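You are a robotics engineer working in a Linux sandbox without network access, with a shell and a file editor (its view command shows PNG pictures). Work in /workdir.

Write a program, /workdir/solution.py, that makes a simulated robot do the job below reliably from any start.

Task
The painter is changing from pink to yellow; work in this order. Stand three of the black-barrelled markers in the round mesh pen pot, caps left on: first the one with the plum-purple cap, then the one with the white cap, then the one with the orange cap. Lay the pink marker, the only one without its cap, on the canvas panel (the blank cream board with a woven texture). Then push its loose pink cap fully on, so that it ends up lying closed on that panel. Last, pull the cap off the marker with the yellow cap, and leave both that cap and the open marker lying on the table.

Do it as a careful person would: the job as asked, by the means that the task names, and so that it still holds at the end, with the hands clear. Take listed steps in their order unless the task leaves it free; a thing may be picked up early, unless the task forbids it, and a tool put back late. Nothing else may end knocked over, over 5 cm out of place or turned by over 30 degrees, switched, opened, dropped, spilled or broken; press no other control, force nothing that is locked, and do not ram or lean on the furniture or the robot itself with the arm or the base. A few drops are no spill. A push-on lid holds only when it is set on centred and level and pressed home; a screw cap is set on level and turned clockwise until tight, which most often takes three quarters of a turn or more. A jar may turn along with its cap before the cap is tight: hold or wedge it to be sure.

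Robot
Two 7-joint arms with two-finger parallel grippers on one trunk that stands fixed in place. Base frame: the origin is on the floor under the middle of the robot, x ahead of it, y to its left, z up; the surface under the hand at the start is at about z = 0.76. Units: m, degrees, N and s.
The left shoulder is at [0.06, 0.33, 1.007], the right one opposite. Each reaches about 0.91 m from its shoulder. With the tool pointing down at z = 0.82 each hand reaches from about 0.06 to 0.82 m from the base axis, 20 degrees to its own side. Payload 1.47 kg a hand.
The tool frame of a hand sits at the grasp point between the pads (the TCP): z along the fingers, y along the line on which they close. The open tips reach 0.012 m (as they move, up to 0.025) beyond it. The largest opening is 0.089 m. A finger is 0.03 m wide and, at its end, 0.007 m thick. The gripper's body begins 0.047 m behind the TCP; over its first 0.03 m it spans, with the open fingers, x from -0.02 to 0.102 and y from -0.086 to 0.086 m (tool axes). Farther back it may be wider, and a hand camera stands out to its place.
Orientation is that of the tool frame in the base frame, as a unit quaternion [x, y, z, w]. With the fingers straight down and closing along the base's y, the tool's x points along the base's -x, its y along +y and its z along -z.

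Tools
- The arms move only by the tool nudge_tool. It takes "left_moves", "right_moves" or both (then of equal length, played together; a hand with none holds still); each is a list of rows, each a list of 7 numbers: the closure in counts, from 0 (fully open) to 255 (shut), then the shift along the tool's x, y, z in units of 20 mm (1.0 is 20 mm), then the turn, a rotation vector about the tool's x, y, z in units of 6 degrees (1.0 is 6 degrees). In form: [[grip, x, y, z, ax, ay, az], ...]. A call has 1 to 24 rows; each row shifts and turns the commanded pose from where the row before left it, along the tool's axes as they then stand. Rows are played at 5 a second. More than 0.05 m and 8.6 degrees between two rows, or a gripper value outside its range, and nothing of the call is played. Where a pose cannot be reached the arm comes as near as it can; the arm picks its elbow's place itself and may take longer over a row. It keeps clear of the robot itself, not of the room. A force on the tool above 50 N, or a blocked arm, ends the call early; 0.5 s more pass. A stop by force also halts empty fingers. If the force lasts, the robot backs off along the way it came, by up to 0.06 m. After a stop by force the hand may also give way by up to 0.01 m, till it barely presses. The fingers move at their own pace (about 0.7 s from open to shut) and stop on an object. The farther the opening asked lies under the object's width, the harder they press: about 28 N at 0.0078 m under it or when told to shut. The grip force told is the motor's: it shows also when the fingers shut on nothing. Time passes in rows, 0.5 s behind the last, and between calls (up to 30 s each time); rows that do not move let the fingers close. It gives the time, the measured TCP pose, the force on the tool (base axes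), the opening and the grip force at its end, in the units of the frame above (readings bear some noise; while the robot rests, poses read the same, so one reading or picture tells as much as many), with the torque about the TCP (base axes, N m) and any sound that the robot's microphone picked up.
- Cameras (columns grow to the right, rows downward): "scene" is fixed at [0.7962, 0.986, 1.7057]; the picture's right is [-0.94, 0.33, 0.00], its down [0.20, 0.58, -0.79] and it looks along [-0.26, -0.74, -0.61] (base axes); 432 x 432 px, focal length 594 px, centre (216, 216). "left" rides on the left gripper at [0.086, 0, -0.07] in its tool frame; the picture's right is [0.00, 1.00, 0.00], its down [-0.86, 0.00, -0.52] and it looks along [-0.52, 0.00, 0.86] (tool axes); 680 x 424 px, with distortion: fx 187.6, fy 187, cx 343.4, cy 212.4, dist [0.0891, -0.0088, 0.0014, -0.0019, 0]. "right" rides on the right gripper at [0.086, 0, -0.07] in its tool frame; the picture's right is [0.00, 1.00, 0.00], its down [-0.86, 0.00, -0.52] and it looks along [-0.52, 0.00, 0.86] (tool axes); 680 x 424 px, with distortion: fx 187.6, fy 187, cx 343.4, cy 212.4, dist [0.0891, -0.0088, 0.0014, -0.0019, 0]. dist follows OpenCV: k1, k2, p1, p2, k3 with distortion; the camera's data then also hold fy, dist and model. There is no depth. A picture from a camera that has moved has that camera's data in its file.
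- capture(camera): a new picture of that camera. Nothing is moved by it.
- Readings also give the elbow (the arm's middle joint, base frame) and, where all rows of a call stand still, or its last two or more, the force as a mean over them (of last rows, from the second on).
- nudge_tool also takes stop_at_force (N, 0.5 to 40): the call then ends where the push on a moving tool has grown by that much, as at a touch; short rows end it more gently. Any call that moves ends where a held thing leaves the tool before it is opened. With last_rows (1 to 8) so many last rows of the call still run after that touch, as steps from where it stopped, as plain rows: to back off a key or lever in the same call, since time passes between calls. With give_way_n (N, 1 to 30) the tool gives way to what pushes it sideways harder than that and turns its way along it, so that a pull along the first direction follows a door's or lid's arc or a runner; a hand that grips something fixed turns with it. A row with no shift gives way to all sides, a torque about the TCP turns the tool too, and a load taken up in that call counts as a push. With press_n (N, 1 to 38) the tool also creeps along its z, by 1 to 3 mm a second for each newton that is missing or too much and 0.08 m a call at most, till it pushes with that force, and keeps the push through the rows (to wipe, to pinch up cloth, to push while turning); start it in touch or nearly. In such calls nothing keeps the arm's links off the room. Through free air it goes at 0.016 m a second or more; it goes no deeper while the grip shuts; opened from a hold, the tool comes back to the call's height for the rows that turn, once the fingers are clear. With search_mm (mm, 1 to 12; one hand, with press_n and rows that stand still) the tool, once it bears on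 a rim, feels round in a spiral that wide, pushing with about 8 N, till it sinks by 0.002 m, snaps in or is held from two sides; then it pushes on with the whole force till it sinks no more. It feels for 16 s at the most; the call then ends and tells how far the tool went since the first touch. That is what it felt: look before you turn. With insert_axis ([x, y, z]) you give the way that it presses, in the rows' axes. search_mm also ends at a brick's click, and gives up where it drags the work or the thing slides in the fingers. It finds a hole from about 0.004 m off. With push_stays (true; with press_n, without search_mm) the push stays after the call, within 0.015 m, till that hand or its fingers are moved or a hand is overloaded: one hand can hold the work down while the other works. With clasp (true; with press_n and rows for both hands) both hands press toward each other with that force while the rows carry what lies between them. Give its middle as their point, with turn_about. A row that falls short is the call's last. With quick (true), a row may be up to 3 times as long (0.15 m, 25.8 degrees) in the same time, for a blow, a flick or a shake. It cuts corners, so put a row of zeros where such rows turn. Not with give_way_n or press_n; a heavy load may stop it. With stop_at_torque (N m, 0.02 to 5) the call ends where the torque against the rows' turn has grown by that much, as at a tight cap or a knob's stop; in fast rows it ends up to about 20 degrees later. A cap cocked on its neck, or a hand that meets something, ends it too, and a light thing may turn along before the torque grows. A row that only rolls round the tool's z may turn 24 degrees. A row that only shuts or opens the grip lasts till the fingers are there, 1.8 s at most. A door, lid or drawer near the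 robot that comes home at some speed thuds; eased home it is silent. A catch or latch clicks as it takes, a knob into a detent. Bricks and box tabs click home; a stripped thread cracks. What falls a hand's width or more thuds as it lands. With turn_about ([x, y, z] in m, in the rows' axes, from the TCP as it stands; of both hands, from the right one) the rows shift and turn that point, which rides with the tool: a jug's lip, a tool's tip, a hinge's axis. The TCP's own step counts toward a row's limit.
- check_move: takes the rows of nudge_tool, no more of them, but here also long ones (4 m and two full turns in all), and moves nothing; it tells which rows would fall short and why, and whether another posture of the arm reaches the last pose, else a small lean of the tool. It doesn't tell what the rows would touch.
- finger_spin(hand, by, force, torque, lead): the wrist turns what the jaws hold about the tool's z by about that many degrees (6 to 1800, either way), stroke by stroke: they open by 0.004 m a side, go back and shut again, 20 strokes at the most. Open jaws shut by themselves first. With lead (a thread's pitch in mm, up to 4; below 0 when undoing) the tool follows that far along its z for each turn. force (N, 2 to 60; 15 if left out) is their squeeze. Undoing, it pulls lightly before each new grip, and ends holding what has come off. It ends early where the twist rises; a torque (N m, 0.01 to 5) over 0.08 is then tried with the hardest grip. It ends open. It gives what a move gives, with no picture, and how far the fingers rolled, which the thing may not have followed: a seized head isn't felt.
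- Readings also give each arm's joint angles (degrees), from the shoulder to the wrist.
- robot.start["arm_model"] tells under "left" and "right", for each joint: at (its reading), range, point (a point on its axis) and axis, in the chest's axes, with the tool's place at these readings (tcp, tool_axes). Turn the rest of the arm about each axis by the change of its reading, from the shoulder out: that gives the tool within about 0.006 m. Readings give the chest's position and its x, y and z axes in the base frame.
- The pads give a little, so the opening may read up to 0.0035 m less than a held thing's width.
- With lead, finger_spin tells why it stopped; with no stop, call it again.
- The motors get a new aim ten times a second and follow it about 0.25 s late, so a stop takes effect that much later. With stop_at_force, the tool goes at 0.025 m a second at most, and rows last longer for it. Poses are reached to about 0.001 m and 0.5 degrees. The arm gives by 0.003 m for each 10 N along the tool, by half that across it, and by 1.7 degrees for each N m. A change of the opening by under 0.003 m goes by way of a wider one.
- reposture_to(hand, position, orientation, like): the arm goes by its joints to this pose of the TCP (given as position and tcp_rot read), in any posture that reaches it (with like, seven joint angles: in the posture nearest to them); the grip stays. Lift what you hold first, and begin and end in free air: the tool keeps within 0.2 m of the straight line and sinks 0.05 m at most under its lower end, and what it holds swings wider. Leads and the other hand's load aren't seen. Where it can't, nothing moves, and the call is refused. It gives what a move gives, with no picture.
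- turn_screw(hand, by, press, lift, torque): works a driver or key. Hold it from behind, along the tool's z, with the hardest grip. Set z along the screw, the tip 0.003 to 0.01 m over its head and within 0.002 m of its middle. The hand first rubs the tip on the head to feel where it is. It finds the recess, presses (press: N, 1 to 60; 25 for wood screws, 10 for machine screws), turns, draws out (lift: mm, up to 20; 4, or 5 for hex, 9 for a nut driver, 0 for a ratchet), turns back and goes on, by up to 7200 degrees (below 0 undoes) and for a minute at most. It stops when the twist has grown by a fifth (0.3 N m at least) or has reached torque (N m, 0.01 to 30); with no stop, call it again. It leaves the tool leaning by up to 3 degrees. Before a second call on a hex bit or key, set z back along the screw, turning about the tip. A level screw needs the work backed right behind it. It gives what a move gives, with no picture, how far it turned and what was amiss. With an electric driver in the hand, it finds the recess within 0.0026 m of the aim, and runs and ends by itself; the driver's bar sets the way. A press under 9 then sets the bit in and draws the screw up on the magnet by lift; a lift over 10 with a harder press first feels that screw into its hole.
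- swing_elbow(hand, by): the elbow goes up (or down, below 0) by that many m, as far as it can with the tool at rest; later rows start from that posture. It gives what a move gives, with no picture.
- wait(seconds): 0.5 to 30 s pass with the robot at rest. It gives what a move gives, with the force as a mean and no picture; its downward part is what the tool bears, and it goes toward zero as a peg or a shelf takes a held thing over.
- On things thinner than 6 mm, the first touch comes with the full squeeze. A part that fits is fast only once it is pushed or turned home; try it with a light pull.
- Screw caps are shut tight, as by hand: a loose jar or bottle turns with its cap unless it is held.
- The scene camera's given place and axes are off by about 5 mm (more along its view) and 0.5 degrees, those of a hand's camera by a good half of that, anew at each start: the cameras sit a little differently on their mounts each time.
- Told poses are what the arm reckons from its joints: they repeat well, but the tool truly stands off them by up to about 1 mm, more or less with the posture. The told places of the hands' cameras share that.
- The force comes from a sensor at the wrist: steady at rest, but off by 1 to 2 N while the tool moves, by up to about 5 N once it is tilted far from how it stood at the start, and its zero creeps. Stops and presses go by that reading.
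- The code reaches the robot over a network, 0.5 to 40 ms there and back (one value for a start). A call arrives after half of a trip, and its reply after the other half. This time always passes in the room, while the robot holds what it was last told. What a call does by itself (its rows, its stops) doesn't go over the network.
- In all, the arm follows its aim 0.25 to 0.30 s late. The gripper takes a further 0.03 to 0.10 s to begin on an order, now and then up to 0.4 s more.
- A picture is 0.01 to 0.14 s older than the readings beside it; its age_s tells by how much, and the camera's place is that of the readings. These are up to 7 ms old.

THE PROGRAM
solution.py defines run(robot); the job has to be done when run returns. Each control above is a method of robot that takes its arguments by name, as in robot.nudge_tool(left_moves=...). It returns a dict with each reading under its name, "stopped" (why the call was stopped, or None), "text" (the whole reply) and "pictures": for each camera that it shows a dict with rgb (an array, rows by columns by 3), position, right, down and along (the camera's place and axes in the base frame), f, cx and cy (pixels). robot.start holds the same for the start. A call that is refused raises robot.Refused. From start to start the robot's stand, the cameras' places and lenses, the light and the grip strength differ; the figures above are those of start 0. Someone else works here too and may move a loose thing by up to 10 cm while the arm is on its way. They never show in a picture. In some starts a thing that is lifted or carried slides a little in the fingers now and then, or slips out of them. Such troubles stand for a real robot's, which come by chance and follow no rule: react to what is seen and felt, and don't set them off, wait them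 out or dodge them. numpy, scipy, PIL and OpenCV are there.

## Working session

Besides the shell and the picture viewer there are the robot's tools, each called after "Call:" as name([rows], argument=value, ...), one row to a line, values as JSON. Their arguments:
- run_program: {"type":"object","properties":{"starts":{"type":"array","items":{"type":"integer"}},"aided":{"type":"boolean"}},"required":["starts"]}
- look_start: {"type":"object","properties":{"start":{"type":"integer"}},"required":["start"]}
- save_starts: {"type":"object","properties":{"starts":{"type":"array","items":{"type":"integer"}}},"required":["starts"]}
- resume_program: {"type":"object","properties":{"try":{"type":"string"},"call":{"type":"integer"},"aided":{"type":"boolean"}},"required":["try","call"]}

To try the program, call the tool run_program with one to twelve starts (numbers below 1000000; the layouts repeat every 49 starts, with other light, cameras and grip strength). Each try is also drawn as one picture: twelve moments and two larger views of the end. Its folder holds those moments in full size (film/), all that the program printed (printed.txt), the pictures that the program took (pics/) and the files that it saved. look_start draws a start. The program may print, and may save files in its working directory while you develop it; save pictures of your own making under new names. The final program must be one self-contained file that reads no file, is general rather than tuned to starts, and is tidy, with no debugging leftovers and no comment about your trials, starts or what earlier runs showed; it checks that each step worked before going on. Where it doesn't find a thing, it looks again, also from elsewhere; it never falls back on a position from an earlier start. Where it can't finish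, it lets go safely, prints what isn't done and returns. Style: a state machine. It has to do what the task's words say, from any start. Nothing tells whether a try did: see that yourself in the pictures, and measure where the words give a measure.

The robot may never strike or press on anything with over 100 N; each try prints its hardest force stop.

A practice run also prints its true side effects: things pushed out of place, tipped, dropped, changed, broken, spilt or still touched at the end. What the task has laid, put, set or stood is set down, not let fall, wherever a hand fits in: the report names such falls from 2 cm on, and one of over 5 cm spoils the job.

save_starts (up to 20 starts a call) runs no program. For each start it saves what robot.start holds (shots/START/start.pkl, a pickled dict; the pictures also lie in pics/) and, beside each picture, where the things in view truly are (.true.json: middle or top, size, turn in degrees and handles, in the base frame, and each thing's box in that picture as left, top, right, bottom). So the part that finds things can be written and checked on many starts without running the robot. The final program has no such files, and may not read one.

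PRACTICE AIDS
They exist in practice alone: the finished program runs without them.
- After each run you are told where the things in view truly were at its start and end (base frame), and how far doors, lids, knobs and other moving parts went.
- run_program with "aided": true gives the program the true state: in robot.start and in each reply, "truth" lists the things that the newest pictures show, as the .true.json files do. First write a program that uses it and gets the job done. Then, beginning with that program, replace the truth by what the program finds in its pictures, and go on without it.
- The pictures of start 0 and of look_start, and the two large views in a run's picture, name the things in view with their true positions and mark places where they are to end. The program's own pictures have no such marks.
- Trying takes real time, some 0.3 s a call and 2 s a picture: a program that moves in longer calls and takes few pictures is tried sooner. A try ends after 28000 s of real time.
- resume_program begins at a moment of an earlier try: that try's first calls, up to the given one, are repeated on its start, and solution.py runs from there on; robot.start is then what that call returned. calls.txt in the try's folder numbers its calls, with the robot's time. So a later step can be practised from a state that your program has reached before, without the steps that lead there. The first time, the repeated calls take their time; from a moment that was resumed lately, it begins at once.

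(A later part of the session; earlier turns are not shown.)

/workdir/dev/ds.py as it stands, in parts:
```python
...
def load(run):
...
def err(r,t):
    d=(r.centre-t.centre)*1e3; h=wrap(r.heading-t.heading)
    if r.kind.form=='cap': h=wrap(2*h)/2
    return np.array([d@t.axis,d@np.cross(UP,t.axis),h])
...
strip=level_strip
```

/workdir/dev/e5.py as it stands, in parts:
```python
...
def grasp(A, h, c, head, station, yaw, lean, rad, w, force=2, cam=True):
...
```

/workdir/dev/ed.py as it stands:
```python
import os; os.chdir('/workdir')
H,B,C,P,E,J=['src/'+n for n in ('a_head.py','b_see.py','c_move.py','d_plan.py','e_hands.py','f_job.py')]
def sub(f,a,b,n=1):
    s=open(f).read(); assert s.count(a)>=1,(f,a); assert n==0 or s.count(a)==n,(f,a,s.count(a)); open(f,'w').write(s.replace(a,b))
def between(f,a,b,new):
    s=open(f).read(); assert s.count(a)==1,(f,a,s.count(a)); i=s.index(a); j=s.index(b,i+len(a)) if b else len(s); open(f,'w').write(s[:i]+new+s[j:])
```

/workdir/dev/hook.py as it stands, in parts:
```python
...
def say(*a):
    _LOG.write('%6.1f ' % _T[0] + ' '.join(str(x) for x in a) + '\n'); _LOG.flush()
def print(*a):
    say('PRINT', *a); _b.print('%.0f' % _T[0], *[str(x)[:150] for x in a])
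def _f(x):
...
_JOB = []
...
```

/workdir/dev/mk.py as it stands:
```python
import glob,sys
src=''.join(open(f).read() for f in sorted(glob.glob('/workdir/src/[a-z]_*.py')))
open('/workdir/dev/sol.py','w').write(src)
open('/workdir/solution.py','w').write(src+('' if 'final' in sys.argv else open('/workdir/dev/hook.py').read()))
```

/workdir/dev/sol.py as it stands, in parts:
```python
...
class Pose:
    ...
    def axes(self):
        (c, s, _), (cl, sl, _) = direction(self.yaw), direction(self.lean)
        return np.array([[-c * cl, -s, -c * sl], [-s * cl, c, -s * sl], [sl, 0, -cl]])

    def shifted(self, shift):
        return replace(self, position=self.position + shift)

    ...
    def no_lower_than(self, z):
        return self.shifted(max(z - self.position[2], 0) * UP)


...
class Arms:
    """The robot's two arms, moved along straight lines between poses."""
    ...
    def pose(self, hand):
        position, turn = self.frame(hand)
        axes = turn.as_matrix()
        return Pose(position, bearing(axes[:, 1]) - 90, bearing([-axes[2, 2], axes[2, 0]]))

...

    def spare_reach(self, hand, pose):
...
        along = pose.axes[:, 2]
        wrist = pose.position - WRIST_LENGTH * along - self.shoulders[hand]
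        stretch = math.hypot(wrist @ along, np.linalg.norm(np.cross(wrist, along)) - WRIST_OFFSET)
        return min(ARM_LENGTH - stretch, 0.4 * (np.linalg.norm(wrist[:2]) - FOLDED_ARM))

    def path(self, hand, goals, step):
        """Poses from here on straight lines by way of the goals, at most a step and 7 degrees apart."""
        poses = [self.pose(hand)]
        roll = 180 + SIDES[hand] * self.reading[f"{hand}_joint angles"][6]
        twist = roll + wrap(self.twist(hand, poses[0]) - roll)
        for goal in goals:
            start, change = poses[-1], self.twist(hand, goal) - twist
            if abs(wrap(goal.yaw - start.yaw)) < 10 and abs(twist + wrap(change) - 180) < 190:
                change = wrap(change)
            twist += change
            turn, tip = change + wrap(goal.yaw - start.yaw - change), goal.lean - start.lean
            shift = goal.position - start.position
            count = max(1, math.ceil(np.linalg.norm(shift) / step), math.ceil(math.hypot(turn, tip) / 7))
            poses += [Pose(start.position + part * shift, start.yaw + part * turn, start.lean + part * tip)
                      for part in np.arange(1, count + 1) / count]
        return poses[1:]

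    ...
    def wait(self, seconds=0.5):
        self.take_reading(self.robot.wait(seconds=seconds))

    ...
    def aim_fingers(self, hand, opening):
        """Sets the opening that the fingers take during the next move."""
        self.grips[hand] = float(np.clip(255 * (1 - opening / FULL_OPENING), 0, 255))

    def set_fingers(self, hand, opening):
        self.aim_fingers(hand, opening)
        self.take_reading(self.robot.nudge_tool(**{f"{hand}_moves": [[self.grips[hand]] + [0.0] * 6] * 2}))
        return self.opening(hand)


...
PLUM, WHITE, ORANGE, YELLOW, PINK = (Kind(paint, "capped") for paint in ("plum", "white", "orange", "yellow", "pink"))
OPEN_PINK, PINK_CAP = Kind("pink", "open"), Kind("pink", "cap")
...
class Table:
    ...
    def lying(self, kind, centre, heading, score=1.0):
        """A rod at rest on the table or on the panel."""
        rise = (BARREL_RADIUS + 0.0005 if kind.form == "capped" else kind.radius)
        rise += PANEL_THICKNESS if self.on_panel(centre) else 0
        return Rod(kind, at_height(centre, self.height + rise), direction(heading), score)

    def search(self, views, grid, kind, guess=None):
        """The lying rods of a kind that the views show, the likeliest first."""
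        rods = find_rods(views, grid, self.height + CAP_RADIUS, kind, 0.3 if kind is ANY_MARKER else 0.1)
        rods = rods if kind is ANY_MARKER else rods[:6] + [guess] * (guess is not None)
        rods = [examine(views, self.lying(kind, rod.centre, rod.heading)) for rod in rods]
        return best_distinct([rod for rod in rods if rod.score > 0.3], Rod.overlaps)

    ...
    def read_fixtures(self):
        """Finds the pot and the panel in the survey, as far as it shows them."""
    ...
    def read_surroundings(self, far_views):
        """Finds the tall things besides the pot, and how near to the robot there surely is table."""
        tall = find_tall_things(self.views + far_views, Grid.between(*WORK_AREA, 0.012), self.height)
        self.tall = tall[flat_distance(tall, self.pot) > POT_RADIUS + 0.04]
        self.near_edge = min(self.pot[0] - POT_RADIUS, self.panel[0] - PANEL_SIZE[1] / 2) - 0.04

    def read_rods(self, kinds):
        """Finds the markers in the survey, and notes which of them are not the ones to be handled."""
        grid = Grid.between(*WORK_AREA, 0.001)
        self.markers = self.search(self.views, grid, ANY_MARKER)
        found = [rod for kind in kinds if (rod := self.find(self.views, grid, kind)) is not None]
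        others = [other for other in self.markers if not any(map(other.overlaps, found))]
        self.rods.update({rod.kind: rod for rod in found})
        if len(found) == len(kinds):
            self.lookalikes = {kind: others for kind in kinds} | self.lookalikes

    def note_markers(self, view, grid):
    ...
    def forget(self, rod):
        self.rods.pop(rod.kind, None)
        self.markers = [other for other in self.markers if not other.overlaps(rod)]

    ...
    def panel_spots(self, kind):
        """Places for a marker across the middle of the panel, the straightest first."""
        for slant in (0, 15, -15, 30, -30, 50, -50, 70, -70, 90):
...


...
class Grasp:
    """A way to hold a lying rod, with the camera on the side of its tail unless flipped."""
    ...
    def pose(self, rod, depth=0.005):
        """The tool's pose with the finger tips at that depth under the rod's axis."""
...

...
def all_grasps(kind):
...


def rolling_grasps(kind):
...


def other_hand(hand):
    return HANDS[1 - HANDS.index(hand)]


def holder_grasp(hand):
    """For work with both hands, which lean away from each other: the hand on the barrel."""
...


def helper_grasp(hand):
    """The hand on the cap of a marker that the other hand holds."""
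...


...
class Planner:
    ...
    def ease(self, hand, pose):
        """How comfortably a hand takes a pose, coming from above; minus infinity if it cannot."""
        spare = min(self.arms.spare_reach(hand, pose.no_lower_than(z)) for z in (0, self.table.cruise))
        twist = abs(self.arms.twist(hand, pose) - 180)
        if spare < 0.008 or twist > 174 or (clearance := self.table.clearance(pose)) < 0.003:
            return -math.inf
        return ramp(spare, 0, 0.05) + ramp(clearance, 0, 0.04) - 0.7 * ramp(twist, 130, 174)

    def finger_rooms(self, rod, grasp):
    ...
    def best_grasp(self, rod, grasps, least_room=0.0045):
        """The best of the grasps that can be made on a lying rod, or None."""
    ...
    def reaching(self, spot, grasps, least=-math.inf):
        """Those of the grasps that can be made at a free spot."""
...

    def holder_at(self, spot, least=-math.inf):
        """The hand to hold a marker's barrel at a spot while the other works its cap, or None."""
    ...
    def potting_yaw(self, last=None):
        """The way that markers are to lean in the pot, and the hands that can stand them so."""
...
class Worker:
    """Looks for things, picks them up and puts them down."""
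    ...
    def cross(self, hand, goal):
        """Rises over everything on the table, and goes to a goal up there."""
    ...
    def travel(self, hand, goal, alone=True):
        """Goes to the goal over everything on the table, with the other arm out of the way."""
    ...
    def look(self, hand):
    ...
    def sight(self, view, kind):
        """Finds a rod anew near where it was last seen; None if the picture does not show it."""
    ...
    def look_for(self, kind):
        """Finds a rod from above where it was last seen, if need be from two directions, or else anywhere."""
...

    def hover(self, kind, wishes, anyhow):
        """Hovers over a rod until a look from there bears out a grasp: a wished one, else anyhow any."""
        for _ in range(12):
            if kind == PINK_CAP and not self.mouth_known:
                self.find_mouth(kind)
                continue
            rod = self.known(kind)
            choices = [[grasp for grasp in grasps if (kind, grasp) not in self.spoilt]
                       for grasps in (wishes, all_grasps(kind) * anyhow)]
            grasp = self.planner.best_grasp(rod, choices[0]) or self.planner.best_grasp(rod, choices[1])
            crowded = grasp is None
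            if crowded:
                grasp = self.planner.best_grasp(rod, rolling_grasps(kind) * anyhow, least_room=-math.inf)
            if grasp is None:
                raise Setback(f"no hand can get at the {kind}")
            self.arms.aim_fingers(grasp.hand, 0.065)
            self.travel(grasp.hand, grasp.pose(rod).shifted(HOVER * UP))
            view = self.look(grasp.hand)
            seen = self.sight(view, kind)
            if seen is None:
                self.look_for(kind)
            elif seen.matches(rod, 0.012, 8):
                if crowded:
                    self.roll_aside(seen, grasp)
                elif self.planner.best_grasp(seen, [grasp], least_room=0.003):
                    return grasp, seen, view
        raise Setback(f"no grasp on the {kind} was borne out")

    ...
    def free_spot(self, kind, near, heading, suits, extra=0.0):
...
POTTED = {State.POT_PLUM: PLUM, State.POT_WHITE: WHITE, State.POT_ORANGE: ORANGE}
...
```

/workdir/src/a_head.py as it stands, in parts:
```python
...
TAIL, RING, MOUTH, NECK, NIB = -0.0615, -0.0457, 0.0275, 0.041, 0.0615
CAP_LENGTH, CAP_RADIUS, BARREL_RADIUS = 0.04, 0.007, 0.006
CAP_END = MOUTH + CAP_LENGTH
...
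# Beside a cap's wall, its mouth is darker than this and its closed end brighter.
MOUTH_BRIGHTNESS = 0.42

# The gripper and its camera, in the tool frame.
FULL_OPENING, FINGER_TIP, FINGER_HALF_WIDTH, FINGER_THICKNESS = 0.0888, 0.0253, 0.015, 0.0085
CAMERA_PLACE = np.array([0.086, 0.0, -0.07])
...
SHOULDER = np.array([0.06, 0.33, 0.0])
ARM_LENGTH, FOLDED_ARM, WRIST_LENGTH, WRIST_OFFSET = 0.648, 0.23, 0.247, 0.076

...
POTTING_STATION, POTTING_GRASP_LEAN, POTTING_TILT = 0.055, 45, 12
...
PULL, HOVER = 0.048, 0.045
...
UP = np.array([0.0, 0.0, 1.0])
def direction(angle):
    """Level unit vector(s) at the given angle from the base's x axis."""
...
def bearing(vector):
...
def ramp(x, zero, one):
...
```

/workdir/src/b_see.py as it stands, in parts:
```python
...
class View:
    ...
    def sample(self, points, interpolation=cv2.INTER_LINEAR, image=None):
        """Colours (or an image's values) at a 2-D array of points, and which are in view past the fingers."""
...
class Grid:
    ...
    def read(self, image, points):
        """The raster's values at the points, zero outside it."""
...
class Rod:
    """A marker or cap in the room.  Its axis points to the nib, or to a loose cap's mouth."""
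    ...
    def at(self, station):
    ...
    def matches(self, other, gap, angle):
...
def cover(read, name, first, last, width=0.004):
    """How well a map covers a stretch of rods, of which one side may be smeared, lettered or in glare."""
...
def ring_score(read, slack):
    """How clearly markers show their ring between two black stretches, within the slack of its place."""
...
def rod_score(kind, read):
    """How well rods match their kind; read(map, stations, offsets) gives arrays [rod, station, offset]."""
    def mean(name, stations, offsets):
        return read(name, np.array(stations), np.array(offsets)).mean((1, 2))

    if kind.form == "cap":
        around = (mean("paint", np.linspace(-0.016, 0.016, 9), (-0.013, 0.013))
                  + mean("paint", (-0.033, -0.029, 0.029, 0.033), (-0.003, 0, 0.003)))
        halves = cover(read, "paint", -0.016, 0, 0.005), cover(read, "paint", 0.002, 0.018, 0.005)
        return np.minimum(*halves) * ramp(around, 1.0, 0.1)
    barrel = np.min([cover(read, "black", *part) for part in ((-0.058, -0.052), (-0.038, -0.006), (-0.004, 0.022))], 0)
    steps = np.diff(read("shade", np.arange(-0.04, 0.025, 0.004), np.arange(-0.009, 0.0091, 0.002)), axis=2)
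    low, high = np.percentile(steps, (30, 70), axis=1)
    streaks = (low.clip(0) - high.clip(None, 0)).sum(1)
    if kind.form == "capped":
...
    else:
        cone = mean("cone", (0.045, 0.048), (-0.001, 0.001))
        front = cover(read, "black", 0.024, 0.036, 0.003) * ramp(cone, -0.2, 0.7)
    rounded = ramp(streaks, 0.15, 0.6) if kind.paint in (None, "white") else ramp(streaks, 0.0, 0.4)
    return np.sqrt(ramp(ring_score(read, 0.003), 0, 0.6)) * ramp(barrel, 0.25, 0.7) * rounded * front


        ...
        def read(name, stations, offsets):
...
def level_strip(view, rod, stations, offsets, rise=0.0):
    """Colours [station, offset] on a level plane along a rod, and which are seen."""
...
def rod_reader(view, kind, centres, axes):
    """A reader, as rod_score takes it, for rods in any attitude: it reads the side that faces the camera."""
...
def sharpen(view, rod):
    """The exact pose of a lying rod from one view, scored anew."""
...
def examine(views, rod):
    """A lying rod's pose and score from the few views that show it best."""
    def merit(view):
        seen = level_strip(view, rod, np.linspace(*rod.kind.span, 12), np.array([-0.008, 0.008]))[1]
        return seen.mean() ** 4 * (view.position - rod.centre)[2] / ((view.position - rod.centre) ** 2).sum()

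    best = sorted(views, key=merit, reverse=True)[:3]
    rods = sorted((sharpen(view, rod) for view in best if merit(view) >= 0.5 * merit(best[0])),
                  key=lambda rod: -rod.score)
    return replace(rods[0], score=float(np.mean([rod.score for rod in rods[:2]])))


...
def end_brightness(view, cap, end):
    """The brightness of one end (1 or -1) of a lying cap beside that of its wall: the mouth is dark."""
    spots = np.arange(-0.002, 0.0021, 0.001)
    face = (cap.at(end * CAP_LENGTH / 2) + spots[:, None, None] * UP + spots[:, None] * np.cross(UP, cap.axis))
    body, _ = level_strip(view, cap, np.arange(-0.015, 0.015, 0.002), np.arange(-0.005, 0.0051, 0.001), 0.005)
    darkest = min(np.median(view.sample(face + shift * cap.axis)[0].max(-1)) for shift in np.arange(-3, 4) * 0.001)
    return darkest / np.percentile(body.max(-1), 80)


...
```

View /tmp/m.png

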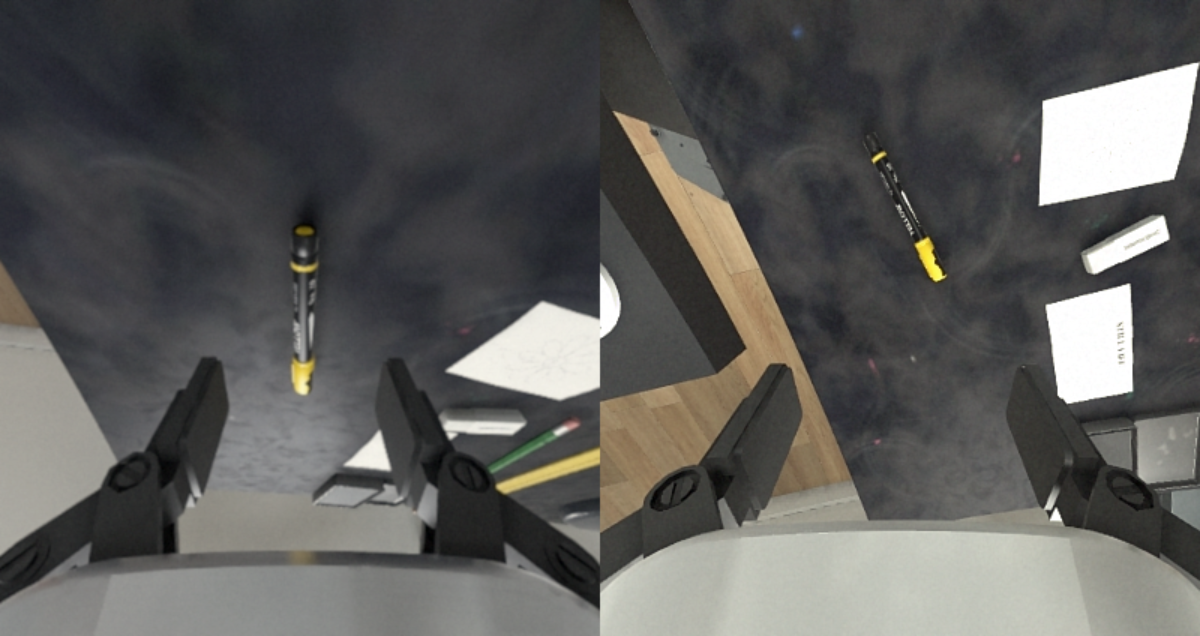

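```bash
cd /workdir/dev; grep -E "find ->|> " ../runs/013_start102/log.txt | cut -c1-130 | awk '($1<80)||($1>450&&$1<520)||($1>630)'; cat > t24.py <<'EOF'
from ds import *
import re
def eb(view, cap, end, n, sp=0.002):
    spots = np.linspace(-sp, sp, 5)
    face = (cap.at(end * CAP_LENGTH / 2) + spots[:, None, None] * UP + spots[:, None] * np.cross(UP, cap.axis))
    body, _ = level_strip(view, cap, np.arange(-0.015, 0.015, 0.002), np.arange(-0.005, 0.0051, 0.001), 0.005)
    return np.array([np.median(view.sample(face + end*shift * cap.axis)[0].max(-1)) for shift in np.arange(-n, n+1) * 0.001]) / np.percentile(body.max(-1), 80)
for run in sys.argv[1:]:
    L=open(f'/workdir/runs/{run}/log.txt').read().split('\n'); V={v.n:v for v in load(run)}
    for i,l in enumerate(L):
        if 'end_brightness' in l:
            n=int([x for x in L[:i] if ' pic ' in x][-1].split()[2]); m=re.search(r'\[(.*), (.*), (.*)\] h(\S+)',[x for x in L[:i] if 'find -> <pink cap' in x][-1])
            cap=Rod(PINK_CAP,np.array([float(m[k]) for k in (1,2,3)])/1e3,direction(float(m[4]))); v=V[n]; end=np.sign((v.position-cap.centre)@cap.axis)
            print(run[4:],'mouth ' if end*cap.axis[0]>0 else 'closed',eb(v,cap,end,5))
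EOF
python3 t24.py 013_start10{1,2,3,4,5,6,7,8} | sort -k2,2; cat t14.py
```

```text
  62.0    calibrate -> ([-0.0022, 0.0005, -0.0006, 0.0014, 0.008, -0.0029], 0.7609)
  62.0    calibrate -> ([-0.004, 0.0002, 0.0034, 0.0046, 0.0015, -0.0028], 0.7600)
  62.0    find_pot -> ([0.482, -0.0515, 0.7604], 0.6257)
  62.0    find_panel -> ([0.432, 0.2, 0.7644], 90.0000, 0.9655)
  74.2    touch_table right -> 0.7600
  74.2    calibrate -> ([-0.0022, 0.0003, -0.0012, 0.0015, 0.0079, -0.0029], 0.7600)
  74.2    calibrate -> ([-0.0039, 0.0001, 0.0034, 0.0043, 0.0013, -0.0028], 0.7600)
  74.2    find -> <capped plum marker [646.2, 163.6, 766.5] h66.9 e0.0 s1.00>
  74.2    find -> <capped white marker [659.7, 150.0, 766.5] h68.7 e0.0 s1.00>
  74.2    find -> <capped orange marker [752.8, -95.1, 766.5] h57.3 e0.0 s0.75>
  74.2    find -> None
  74.2    find -> <open pink marker [707.1, 11.3, 766.0] h70.1 e0.0 s1.00>
  74.2    find -> <pink cap [681.1, 60.0, 767.0] h174.5 e0.0 s0.98>
  74.2 > pot_marker capped plum marker
  74.2    potting_yaw None -> (270.0000, (left, right))
 454.4    find_panel -> ([0.432, 0.202, 0.764], 90.0000, 0.9019)
 454.4    find -> <capped pink marker [434.8, 198.8, 770.5] h90.6 e0.0 s1.00>
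 454.4 > fetch_yellow
 454.4 > look_for capped yellow marker
 454.4 > survey
 454.4 > let_go
 631.5    find -> <open yellow marker [443.2, -360.8, 766.0] h104.6 e0.0 s1.00>
 631.5 > look_for yellow cap
 634.0    find -> <yellow cap [420.2, -264.4, 767.0] h-77.4 e0.0 s0.94>
 634.0 > inspect
 637.7    find_panel -> ([0.432, 0.2, 0.764], 90.0000, 0.9574)
 637.7    find -> <capped pink marker [434.7, 197.6, 770.5] h90.3 e0.0 s0.99>
 642.1    find_pot -> ([0.4815, -0.05, 0.76], 0.7118)
 642.1    fit_standing -> <capped plum marker [474.9, -63.7, 821.0] h-123.8 e65.5 s0.14>
 642.1    fit_standing -> <capped white marker [489.5, -66.2, 821.2] h-107.5 e66.1 s0.49>
 642.1    fit_standing -> <capped orange marker [473.9, -57.6, 822.7] h-135.0 e69.7 s0.65>
 643.4    find -> None
start101 closed [0.97 0.92 0.81 0.69 0.62 0.59 0.56 0.56 0.62 0.77 0.83]
start102 closed [0.96 0.95 0.88 0.8  0.72 0.69 0.67 0.61 0.62 0.74 0.79]
start103 closed [0.87 0.82 0.73 0.64 0.58 0.56 0.53 0.47 0.48 0.65 0.72]
start104 closed [0.95 0.91 0.84 0.77 0.7  0.66 0.6  0.54 0.54 0.72 0.75]
start105 closed [0.95 0.92 0.85 0.77 0.7  0.68 0.63 0.55 0.55 0.69 0.78]
start106 closed [0.98 0.94 0.87 0.8  0.74 0.71 0.69 0.67 0.69 0.79 0.83]
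start107 closed [0.86 0.79 0.71 0.65 0.61 0.57 0.52 0.5  0.51 0.7  0.72]
start108 closed [0.89 0.86 0.81 0.75 0.68 0.64 0.63 0.59 0.63 0.69 0.74]
start101 mouth  [0.89 0.8  0.54 0.3  0.25 0.23 0.26 0.34 0.62 0.79 0.84]
start104 mouth  [0.93 0.86 0.61 0.29 0.25 0.25 0.27 0.3  0.41 0.72 0.8 ]
start105 mouth  [0.93 0.82 0.52 0.3  0.28 0.29 0.31 0.36 0.59 0.85 0.86]
start108 mouth  [0.9  0.77 0.52 0.34 0.28 0.29 0.32 0.42 0.63 0.8  0.86]
from ds import *
from collections import defaultdict
S=defaultdict(list); tiles=[]
def tile(v,r,txt):
    im,_=strip(v,r,np.arange(-.07,.078,.0007),np.arange(-.016,.016,.0007)); im=(im.clip(0,1)**.7*255).astype(np.uint8)[...,::-1].copy(); cv2.putText(im,'%d'%len(tiles),(0,10),0,.4,(0,255,0)); print(len(tiles),txt); tiles.append(im)
for run in sys.argv[2:]:
  V=cached(run); tb=Table(); tb.panel=np.array(next(v.truth['small canvas panel']['centre'] for v in V if 'small canvas panel' in v.truth)); tb.panel_heading=90
  last={}
  for v in V:
    for k,t in true_rods(v).items():
        if t.centre[2]>.775: continue
        im,seen=strip(v,t,np.linspace(*k.span,20),np.array([-.01,.01])); d=np.linalg.norm(v.position-t.centre)
        if seen.mean()<.98 or d>.29 or (d>.2 and v.n%2): continue
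        rods=find_rods([v],Grid.around(t.centre,.19,.001),.767,k,.1)[:6]
        rods=best_distinct([examine([v],tb.lying(k,r.centre,r.heading)) for r in rods],Rod.overlaps)
        good=[r for r in rods if (np.abs(err(r,t))<[7,5,12]).all()]; bad=[r for r in rods if not any(r is g for g in good)]
        g=good[0].score if good else 0; b=bad[0].score if bad else 0; S[str(k)].append((g,b))
        if g<.5: tile(v,t,'MISS %s %d %s d%.2f %.2f %.2f'%(run[4:],v.n,k,d,g,b))
        if b>.4: tile(v,bad[0],'FALSE %s %d %s d%.2f %.2f %.2f %s'%(run[4:],v.n,k,d,g,b,err(bad[0],t).round()))
for k in sorted(S): a=np.array(S[k]); print(k,len(a),'true',np.percentile(a[:,0],[0,10,50]),'false',np.percentile(a[:,1],[50,90,100]))
tiles=(tiles+[np.zeros((212,46,3),np.uint8)]*24)[:24]
cv2.imwrite(sys.argv[1],np.hstack(tiles))
```

```bash
cd /workdir/dev; cat > t25.py <<'EOF'
from ds import *
for run,c in (('013_start102',(.743,-.044)),('013_start106',(.743,-.044)),('013_start101',(.693,-.094))):
  V=load(run)[:12]
  for v in V:
    t=Rod(YELLOW,np.array([*c,.7665]),direction(56.5))
    if strip(v,t,np.linspace(TAIL,CAP_END,12),np.array([-.008,.008]))[1].mean()<.99: continue
    r=sharpen(v,t); read=rod_reader(v,YELLOW,r.centre[None],r.axis[None])
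    steps = np.diff(read("shade", np.arange(-0.04, 0.025, 0.004), np.arange(-0.009, 0.0091, 0.002)), axis=2)
    low, high = np.percentile(steps, (30, 70), axis=1)
    print(run[4:],v.n,'d%.2f'%np.linalg.norm(v.position-t.centre),err(r,t),'%.2f'%r.score,'ring',ring_score(read,.003),'barrel',np.array([cover(read,'black',*p)[0] for p in ((-0.058, -0.052), (-0.038, -0.006), (-0.004, 0.022))]),'streak',(low.clip(0) - high.clip(None, 0)).sum(1),cover(read,'paint',.031,.047,.005),cover(read,'paint',.048,.064,.005),cover(read,'ring',.031,.047,.005))
EOF
python3 t25.py; python3 t14.py /tmp/m.png 012_start6 012_start7 012_start8 011_start1 | tail -12
```

```text
start102 19 d0.39 [ 1.25 -3.23 -0.29] 0.72 ring [1.] barrel [1.   0.96 0.97] streak [2.24] [0.9] [0.72] [0.91]
start106 19 d0.38 [-1.75  0.44 -0.73] 0.74 ring [0.98] barrel [0.99 0.94 0.93] streak [2.2] [0.87] [0.74] [0.9]
start101 9 d0.36 [-3.   -0.48  0.  ] 0.69 ring [0.95] barrel [0.89 0.8  0.93] streak [2.71] [0.73] [0.69] [0.87]
start101 17 d0.39 [-3.75 -1.11 -0.14] 0.73 ring [1.] barrel [0.97 0.95 0.95] streak [2.13] [0.88] [0.73] [0.9]
start101 22 d0.26 [-1.49 -1.38 -0.12] 0.76 ring [0.99] barrel [1.   0.91 0.85] streak [2.05] [0.76] [0.78] [0.92]
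start101 24 d0.25 [-1.5  -0.57 -0.34] 0.95 ring [1.] barrel [1.   0.94 0.89] streak [1.69] [0.98] [0.95] [0.99]
7 MISS start8 326 yellow cap d0.28 0.00 0.88
8 FALSE start8 326 yellow cap d0.28 0.00 0.88 [ 1. -1. 13.]
9 FALSE start1 35 pink cap d0.16 0.97 0.41 [83. 46.  3.]
capped orange marker 12 true [0.9  0.94 0.97] false [0.   0.   0.35]
capped pink marker 4 true [0.98 0.99 0.99] false [0. 0. 0.]
capped plum marker 19 true [0.57 0.92 0.98] false [0. 0. 0.]
capped white marker 14 true [0.   0.95 0.98] false [0.   0.29 0.98]
capped yellow marker 17 true [0.6  0.62 0.82] false [0. 0. 0.]
open pink marker 15 true [0.63 0.99 1.  ] false [0.   0.18 0.22]
open yellow marker 2 true [0.  0.1 0.5] false [0.5 0.9 1. ]
pink cap 22 true [0.8  0.84 0.92] false [0.23 0.44 0.5 ]
yellow cap 3 true [0.   0.15 0.74] false [0.   0.7  0.88]
```

```bash
cd /workdir/dev; cat > /tmp/e3.py <<'EOF'
import sys; sys.path.insert(0,'/workdir/dev')
from ed import *
sub(B,'''    barrel = np.min([cover(read, "black", *part) for part in ((-0.058, -0.052), (-0.038, -0.006), (-0.004, 0.022))], 0)
''','''    barrel = np.min([cover(read, "black", -0.058, -0.052), cover(read, "black", -0.038, -0.006),
                     cover(read, "black", -0.004, 0.022) + SHEEN], 0)
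''')
sub(B,'''        front = np.minimum(cover(read, "paint", 0.031, 0.047, 0.005), cover(read, "paint", 0.048, 0.064, 0.005))
''','''        front = np.minimum(cover(read, "paint", 0.031, 0.047, 0.005), 1.2 * cover(read, "paint", 0.048, 0.064, 0.005))
''')
sub(H,'''MOUTH_BRIGHTNESS = 0.42
''','''MOUTH_BRIGHTNESS = 0.42
# How much of a barrel's blackness may be lost to sheen, where it is seen at a low angle.
SHEEN = 0.2
''')
sub(B,'score=float(np.mean([rod.score for rod in rods[:2]])))','score=max(0.9 * rods[0].score, float(np.mean([rod.score for rod in rods[:2]]))))')
sub(B,'''    darkest = min(np.median(view.sample(face + shift * cap.axis)[0].max(-1)) for shift in np.arange(-3, 4) * 0.001)
''','''    darkest = min(np.median(view.sample(face - end * inset * cap.axis)[0].max(-1)) for inset in (0, 0.001, 0.002))
''')
sub(P,'''        self.rods.update({rod.kind: rod for rod in found})
        if len(found) == len(kinds):
            self.lookalikes = {kind: others for kind in kinds} | self.lookalikes
''','''        for rod in found:
            self.rods[rod.kind] = rod
            self.lookalikes.setdefault(rod.kind, others)
''')
sub(H,'''ARM_LENGTH, FOLDED_ARM, WRIST_LENGTH, WRIST_OFFSET = 0.648, 0.23, 0.247, 0.076''','''UPPER_ARM, FOREARM, FOLDED_ARM, WRIST_LENGTH, WRIST_OFFSET = 0.297, 0.351, 0.23, 0.247, 0.076
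FOREARM_DROOP = 13''')
between(C,'    def spare_reach(self, hand, pose):','    def path(','''    def wrist(self, hand, pose):
        """Where the wrist is at a pose, from the shoulder."""
        return pose.position - WRIST_LENGTH * pose.axes[:, 2] - self.shoulders[hand]

    def spare_reach(self, hand, pose):
        """How far a pose is from the arm's limits, stretched or folded; negative beyond them."""
        along, wrist = pose.axes[:, 2], self.wrist(hand, pose)
        stretch = math.hypot(wrist @ along, np.linalg.norm(np.cross(wrist, along)) - WRIST_OFFSET)
        return min(UPPER_ARM + FOREARM - stretch, 0.4 * (np.linalg.norm(wrist[:2]) - FOLDED_ARM))

    def wrist_bend(self, hand, pose):
        """The angle between forearm and tool, with the elbow on top.  A wrist that is nearly straight may flip over."""
        wrist = self.wrist(hand, pose)
        span = np.linalg.norm(wrist)
        cosine = np.clip((FOREARM ** 2 + span ** 2 - UPPER_ARM ** 2) / (2 * FOREARM * span), -1, 1)
        level, rise, _ = direction(math.degrees(math.asin(wrist[2] / span) - math.acos(cosine)) - FOREARM_DROOP)
        forearm = level * direction(bearing(wrist)) + rise * UP
        return math.degrees(math.acos(np.clip(forearm @ pose.axes[:, 2], -1, 1)))

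''')
sub(P,'''        spare = min(self.arms.spare_reach(hand, pose.no_lower_than(z)) for z in (0, self.table.cruise))
''','''        poses = pose, pose.no_lower_than(self.table.cruise)
        spare = min(self.arms.spare_reach(hand, pose) for pose in poses)
''')
sub(P,'''        return ramp(spare, 0, 0.05) + ramp(clearance, 0, 0.04) - 0.7 * ramp(twist, 130, 174)
''','''        bend = min(self.arms.wrist_bend(hand, pose) for pose in poses)
        return ramp(spare, 0, 0.05) + ramp(clearance, 0, 0.04) - 0.7 * ramp(twist, 130, 174) - 0.7 * ramp(bend, 35, 15)
''')
sub(E,'''            self.arms.aim_fingers(grasp.hand, 0.065)
            self.travel(grasp.hand, grasp.pose(rod).shifted(HOVER * UP))
            view = self.look(grasp.hand)
            seen = self.sight(view, kind)
            if seen is None:
                self.look_for(kind)
            elif seen.matches(rod, 0.012, 8):
''','''            seen, view = self.look_closely(rod, grasp)
            if seen.matches(rod, 0.012, 8):
''')
sub(E,'''    def hover(self, kind, wishes, anyhow):''','''    def look_closely(self, rod, grasp):
        """Finds a rod from just over a grasp.  Where glare hides it from there, another view has to vouch for it."""
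        above = grasp.pose(rod).shifted(HOVER * UP)
        self.arms.aim_fingers(grasp.hand, 0.065)
        self.travel(grasp.hand, above)
        view = self.look(grasp.hand)
        seen = self.sight(view, rod.kind)
        if seen is None and (seen := self.look_for(rod.kind)).matches(rod, 0.012, 8):
            self.travel(grasp.hand, above)
            closer = sharpen(view, seen)
            seen = closer if closer.matches(seen, 0.005, 3) else seen
        return seen, view

    def hover(self, kind, wishes, anyhow):''')
EOF
python3 /tmp/e3.py && python3 mk.py && awk 'length>120{print FILENAME": "FNR}' ../src/*.py; cat > t26.py <<'EOF'
# offline planning check: which grasps and spots come out in each layout
from ds import *
import re
class R: pass
for run in sys.argv[1:]:
    V=load(run); r=R(); r.start={'chest position':[0,0,1.007],**V[11].reading}
    w=Worker(r); t=w.table; t.views=V[:12]; t.read_fixtures(); t.read_surroundings([]); t.read_rods(w.loose); pl=w.planner
    yaw,hands=pl.potting_yaw(); print(run,t.pot,'yaw',yaw,hands,[str(k) for k in w.loose if k not in t.rods],[round(x.score,2) for x in t.rods.values()])
    wishes=[Grasp(h,POTTING_STATION,POTTING_GRASP_LEAN) for h in hands]
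    def show(g,rod): p=g.pose(rod); return '%s st%.0f l%d%s ease %.2f bend %.0f/%.0f'%(g.hand,g.station*1e3,g.lean,' flip'*g.flipped,pl.ease(g.hand,p),w.arms.wrist_bend(g.hand,p),w.arms.wrist_bend(g.hand,p.no_lower_than(.94)))
    for k in (PLUM,WHITE,ORANGE):
        rod=t.rods[k]; g=pl.best_grasp(rod,wishes) or pl.best_grasp(rod,all_grasps(k)) or pl.best_grasp(rod,rolling_grasps(k),-np.inf); s=''
        if g not in wishes:
            t.forget(rod); spot=w.free_spot(k,rod.centre,rod.heading,lambda spot:pl.reaching(spot,[g],1.2) and pl.reaching(spot,wishes,1.8)); s='-> %s %.0f %s'%(spot.centre,spot.heading,show(pl.best_grasp(spot,wishes),spot))
        print('  ',k.paint,show(g,rod),s); t.forget(rod)
    spot=next(filter(pl.holder_at,t.panel_spots(OPEN_PINK))); h=pl.holder_at(spot); print('   panel',spot.heading,show(holder_grasp(h),spot),'|',show(helper_grasp(other_hand(h)),spot))
    if YELLOW in t.rods:
        rod=t.rods[YELLOW]; spot=w.free_spot(YELLOW,rod.centre,rod.heading,lambda spot:pl.holder_at(spot,.9),PULL); h=pl.holder_at(spot); print('   yellow',spot.centre,spot.heading,show(holder_grasp(h),spot),'|',show(helper_grasp(other_hand(h)),spot))
EOF
python3 t26.py 013_start101 013_start102 013_start107 013_start108; python3 t14.py /tmp/m.png 012_start6 012_start7 012_start8 011_start1 | tail -19
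```

```text
013_start101 [ 0.43 -0.1   0.76] yaw 220.0 ['left', 'right'] [] [0.99, 1.0, 1.0, 0.93, 1.0, 0.92]
   plum left st55 l45 ease 2.00 bend 83/96 
   white left st55 l45 ease 1.97 bend 83/95 
   orange right st-20 l0 flip ease 1.94 bend 79/92 -> [ 0.38 -0.4   0.77] 60 right st55 l45 ease 2.00 bend 71/88
   panel 90.0 right st-20 l-15 ease 1.72 bend 34/53 | left st53 l-15 flip ease 1.56 bend 30/54
   yellow [ 0.36 -0.4   0.77] 90.0 right st-20 l-15 ease 1.86 bend 39/64 | left st53 l-15 flip ease 1.00 bend 65/78
013_start102 [ 0.48 -0.05  0.76] yaw 270.0 ['left', 'right'] [] [1.0, 1.0, 0.81, 0.78, 1.0, 0.98]
   plum left st0 l0 ease 2.00 bend 61/83 -> [0.52 0.34 0.77] 135 left st55 l45 ease 1.90 bend 44/52
   white left st55 l45 ease 1.46 bend 94/104 
   orange right st-20 l-20 ease 1.83 bend 65/77 -> [ 0.44 -0.34  0.77] 60 right st55 l45 ease 1.93 bend 81/96
   panel 90.0 right st-20 l-15 ease 1.78 bend 44/63 | left st53 l-15 flip ease 2.00 bend 35/57
   yellow [ 0.44 -0.36  0.77] 90.0 right st-20 l-15 ease 2.00 bend 40/63 | left st53 l-15 flip ease 1.01 bend 66/79
013_start107 [ 0.48 -0.1   0.76] yaw 250.0 ['left', 'right'] [] [1.0, 0.99, 0.97, 0.84, 1.0, 0.97]
   plum left st0 l0 ease 2.00 bend 66/93 -> [0.56 0.28 0.77] 180 right st55 l45 ease 2.00 bend 62/71
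   white left st55 l45 ease 1.41 bend 92/101 
   orange right st-20 l15 flip ease 1.96 bend 69/82 -> [ 0.46 -0.36  0.77] 120 right st55 l45 ease 1.81 bend 48/61
   panel 90.0 right st-20 l-15 ease 1.82 bend 39/57 | left st53 l-15 flip ease 1.93 bend 33/55
   yellow [ 0.42 -0.34  0.77] -75.00000000000003 left st-20 l-15 ease 0.90 bend 64/77 | right st53 l-15 flip ease 2.00 bend 45/67
013_start108 [ 0.43 -0.05  0.76] yaw 250.0 ['left', 'right'] [] [0.99, 1.0, 0.99, 0.99, 1.0, 0.96]
   plum left st0 l0 ease 2.00 bend 52/72 -> [0.46 0.34 0.77] 120 left st55 l45 ease 1.99 bend 51/64
   white left st55 l45 ease 2.00 bend 86/100 
   orange right st-52 l0 flip ease 2.00 bend 73/93 -> [ 0.38 -0.34  0.77] 60 left st55 l45 ease 1.91 bend 61/76
   panel 90.0 right st-20 l-15 ease 1.72 bend 39/57 | left st53 l-15 flip ease 1.64 bend 32/57
   yellow [ 0.4  -0.36  0.77] 75.0 right st-20 l-15 ease 1.82 bend 34/58 | left st53 l-15 flip ease 1.25 bend 69/81
0 FALSE start6 152 pink cap d0.16 0.99 0.44 [92. 48.  3.]
1 FALSE start7 16 capped white marker d0.27 1.00 0.44 [-40.  21. 177.]
2 FALSE start7 24 capped orange marker d0.28 0.97 0.42 [ 95. -91.   7.]
3 FALSE start7 46 pink cap d0.15 0.87 0.50 [82. 46.  3.]
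4 FALSE start8 45 pink cap d0.16 0.89 0.46 [83. 46.  3.]
5 MISS start8 326 open yellow marker d0.26 0.00 1.00
6 FALSE start8 326 open yellow marker d0.26 0.00 1.00 [ 1.  2. 14.]
7 MISS start8 326 yellow cap d0.28 0.00 0.88
8 FALSE start8 326 yellow cap d0.28 0.00 0.88 [ 1. -1. 13.]
9 FALSE start1 35 pink cap d0.16 0.97 0.41 [83. 46.  3.]
capped orange marker 12 true [0.9  0.94 0.97] false [0.   0.   0.42]
capped pink marker 4 true [0.98 0.99 0.99] false [0. 0. 0.]
capped plum marker 19 true [0.57 0.93 0.98] false [0. 0. 0.]
capped white marker 14 true [0.97 0.98 1.  ] false [0.   0.3  0.44]
capped yellow marker 17 true [0.61 0.65 0.92] false [0. 0. 0.]
open pink marker 15 true [0.63 0.99 1.  ] false [0.   0.18 0.22]
open yellow marker 2 true [0.  0.1 0.5] false [0.5 0.9 1. ]
pink cap 22 true [0.8  0.84 0.92] false [0.23 0.44 0.5 ]
yellow cap 3 true [0.   0.15 0.74] false [0.   0.7  0.88]
```

```bash
cd /workdir/dev; python3 - <<'EOF'
import pickle
keys={}
for s,n in ((9,'A'),(10,'B'),(11,'C'),(12,'D'),(13,'E'),(14,'F')):
    keys[tuple(round(x,3) for x in pickle.load(open(f'/workdir/shots/{s}/start.pkl','rb'))['left_position'])]=n
open('inject.py','w').write('''

# ---- development fault injection
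_KEYS = %r
_SC = ['']; _DONE = set(); _STATE = ['']
def _once(tag):
    if tag in _DONE: return False
    _DONE.add(tag); print('INJECT', tag); return True
_DROPS = {'A': {PLUM: ('pot', .5), PINK_CAP: ('any', .3)}, 'B': {OPEN_PINK: ('any', .4), YELLOW: ('any', .6)},
          'E': {WHITE: ('pot', .15), ORANGE: ('pot', .85)}}
_play = Arms.play
def _play2(s, hand, poses, **o):
    job = _JOB[0]; hold = job.holds.get(hand)
    d = _DROPS.get(_SC[0], {}).get(hold.rod.kind) if hold else None
    if d and not o and len(poses) > 7 and poses[-1].position[2] > .9 and (d[0] == 'any' or hold.rod.kind in job.carried_to_pot) and _once('drop %%s' %% hold.rod.kind):
        _play(s, hand, poses[:max(2, int(d[1] * len(poses)))]); say('   dropping at', _f(s.pose(hand)))
        s.set_fingers(hand, .03); s.wait(); s.set_fingers(hand, 0.0)
        s.reading = dict(s.reading, stopped='the held thing left the tool'); return []
    return _play(s, hand, poses, **o)
Arms.play = _play2
def _shift_rod(job, kind, d, turn=0):
    r = job.table.rods[kind]; job.table.forget(r); job.table.rods[kind] = job.table.lying(kind, r.centre + np.array([*d, 0]), r.heading + turn)
_pick = Worker.pick_up
def _pick2(s, kind, wishes):
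    if _SC[0] == 'C' and kind in s.table.rods and _once('belief %%s' %% kind):
        _shift_rod(s, kind, {PLUM: (-.06, .07), WHITE: (-.09, -.03), ORANGE: (-.05, -.08), OPEN_PINK: (-.09, .02), PINK_CAP: (-.03, -.09), YELLOW: (-.07, .06)}.get(kind, (0, 0)), 25)
    hand = _pick(s, kind, wishes)
    if _SC[0] == 'F' and _once('fixture %%s' %% kind):
        if kind in POTTED.values(): s.table.pot = s.table.pot + {PLUM: [.07, .06, 0], WHITE: [-.02, -.095, 0], ORANGE: [.03, .015, 0]}[kind]
        if kind == OPEN_PINK: s.table.panel = s.table.panel + [.05, .08, 0]
        if kind == PINK_CAP: _shift_rod(s, OPEN_PINK, (.03, .06), 15)
    if _SC[0] == 'D' and _once('hold %%s' %% kind):
        h = s.holds[hand]; r = h.rod
        if kind == PINK_CAP: r.centre = r.centre + [0, 0, .0045]
        else:
            st = h.station; ax = Rotation.from_rotvec([0, np.radians(10 if kind in (PLUM, OPEN_PINK) else -10), 0]).apply(r.axis)
            r.centre = r.at(st) - (st + .005) * ax; r.axis = ax
    return hand
Worker.pick_up = _pick2
_run = run
def run(robot):
    _SC[0] = _KEYS.get(tuple(round(x, 3) for x in robot.start['left_position']), ''); print('scenario', _SC[0]); _run(robot)
''' % keys)
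print(keys)
EOF
cat > mk.py <<'EOF'
import glob,sys
src=''.join(open(f).read() for f in sorted(glob.glob('/workdir/src/[a-z]_*.py')))
open('/workdir/dev/sol.py','w').write(src)
extra='' if 'final' in sys.argv else open('/workdir/dev/hook.py').read()
if 'inject' in sys.argv: extra+=open('/workdir/dev/inject.py').read()
open('/workdir/solution.py','w').write(src+extra)
EOF
python3 mk.py inject; cd /tmp; python3 -c "import sys; sys.path.insert(0,'/workdir'); import solution"
```

```text
{(0.345, 0.184, 1.14): 'A', (0.33, 0.21, 1.128): 'B', (0.346, 0.18, 1.126): 'C', (0.342, 0.192, 1.141): 'D', (0.349, 0.178, 1.172): 'E', (0.328, 0.214, 1.153): 'F'}
```

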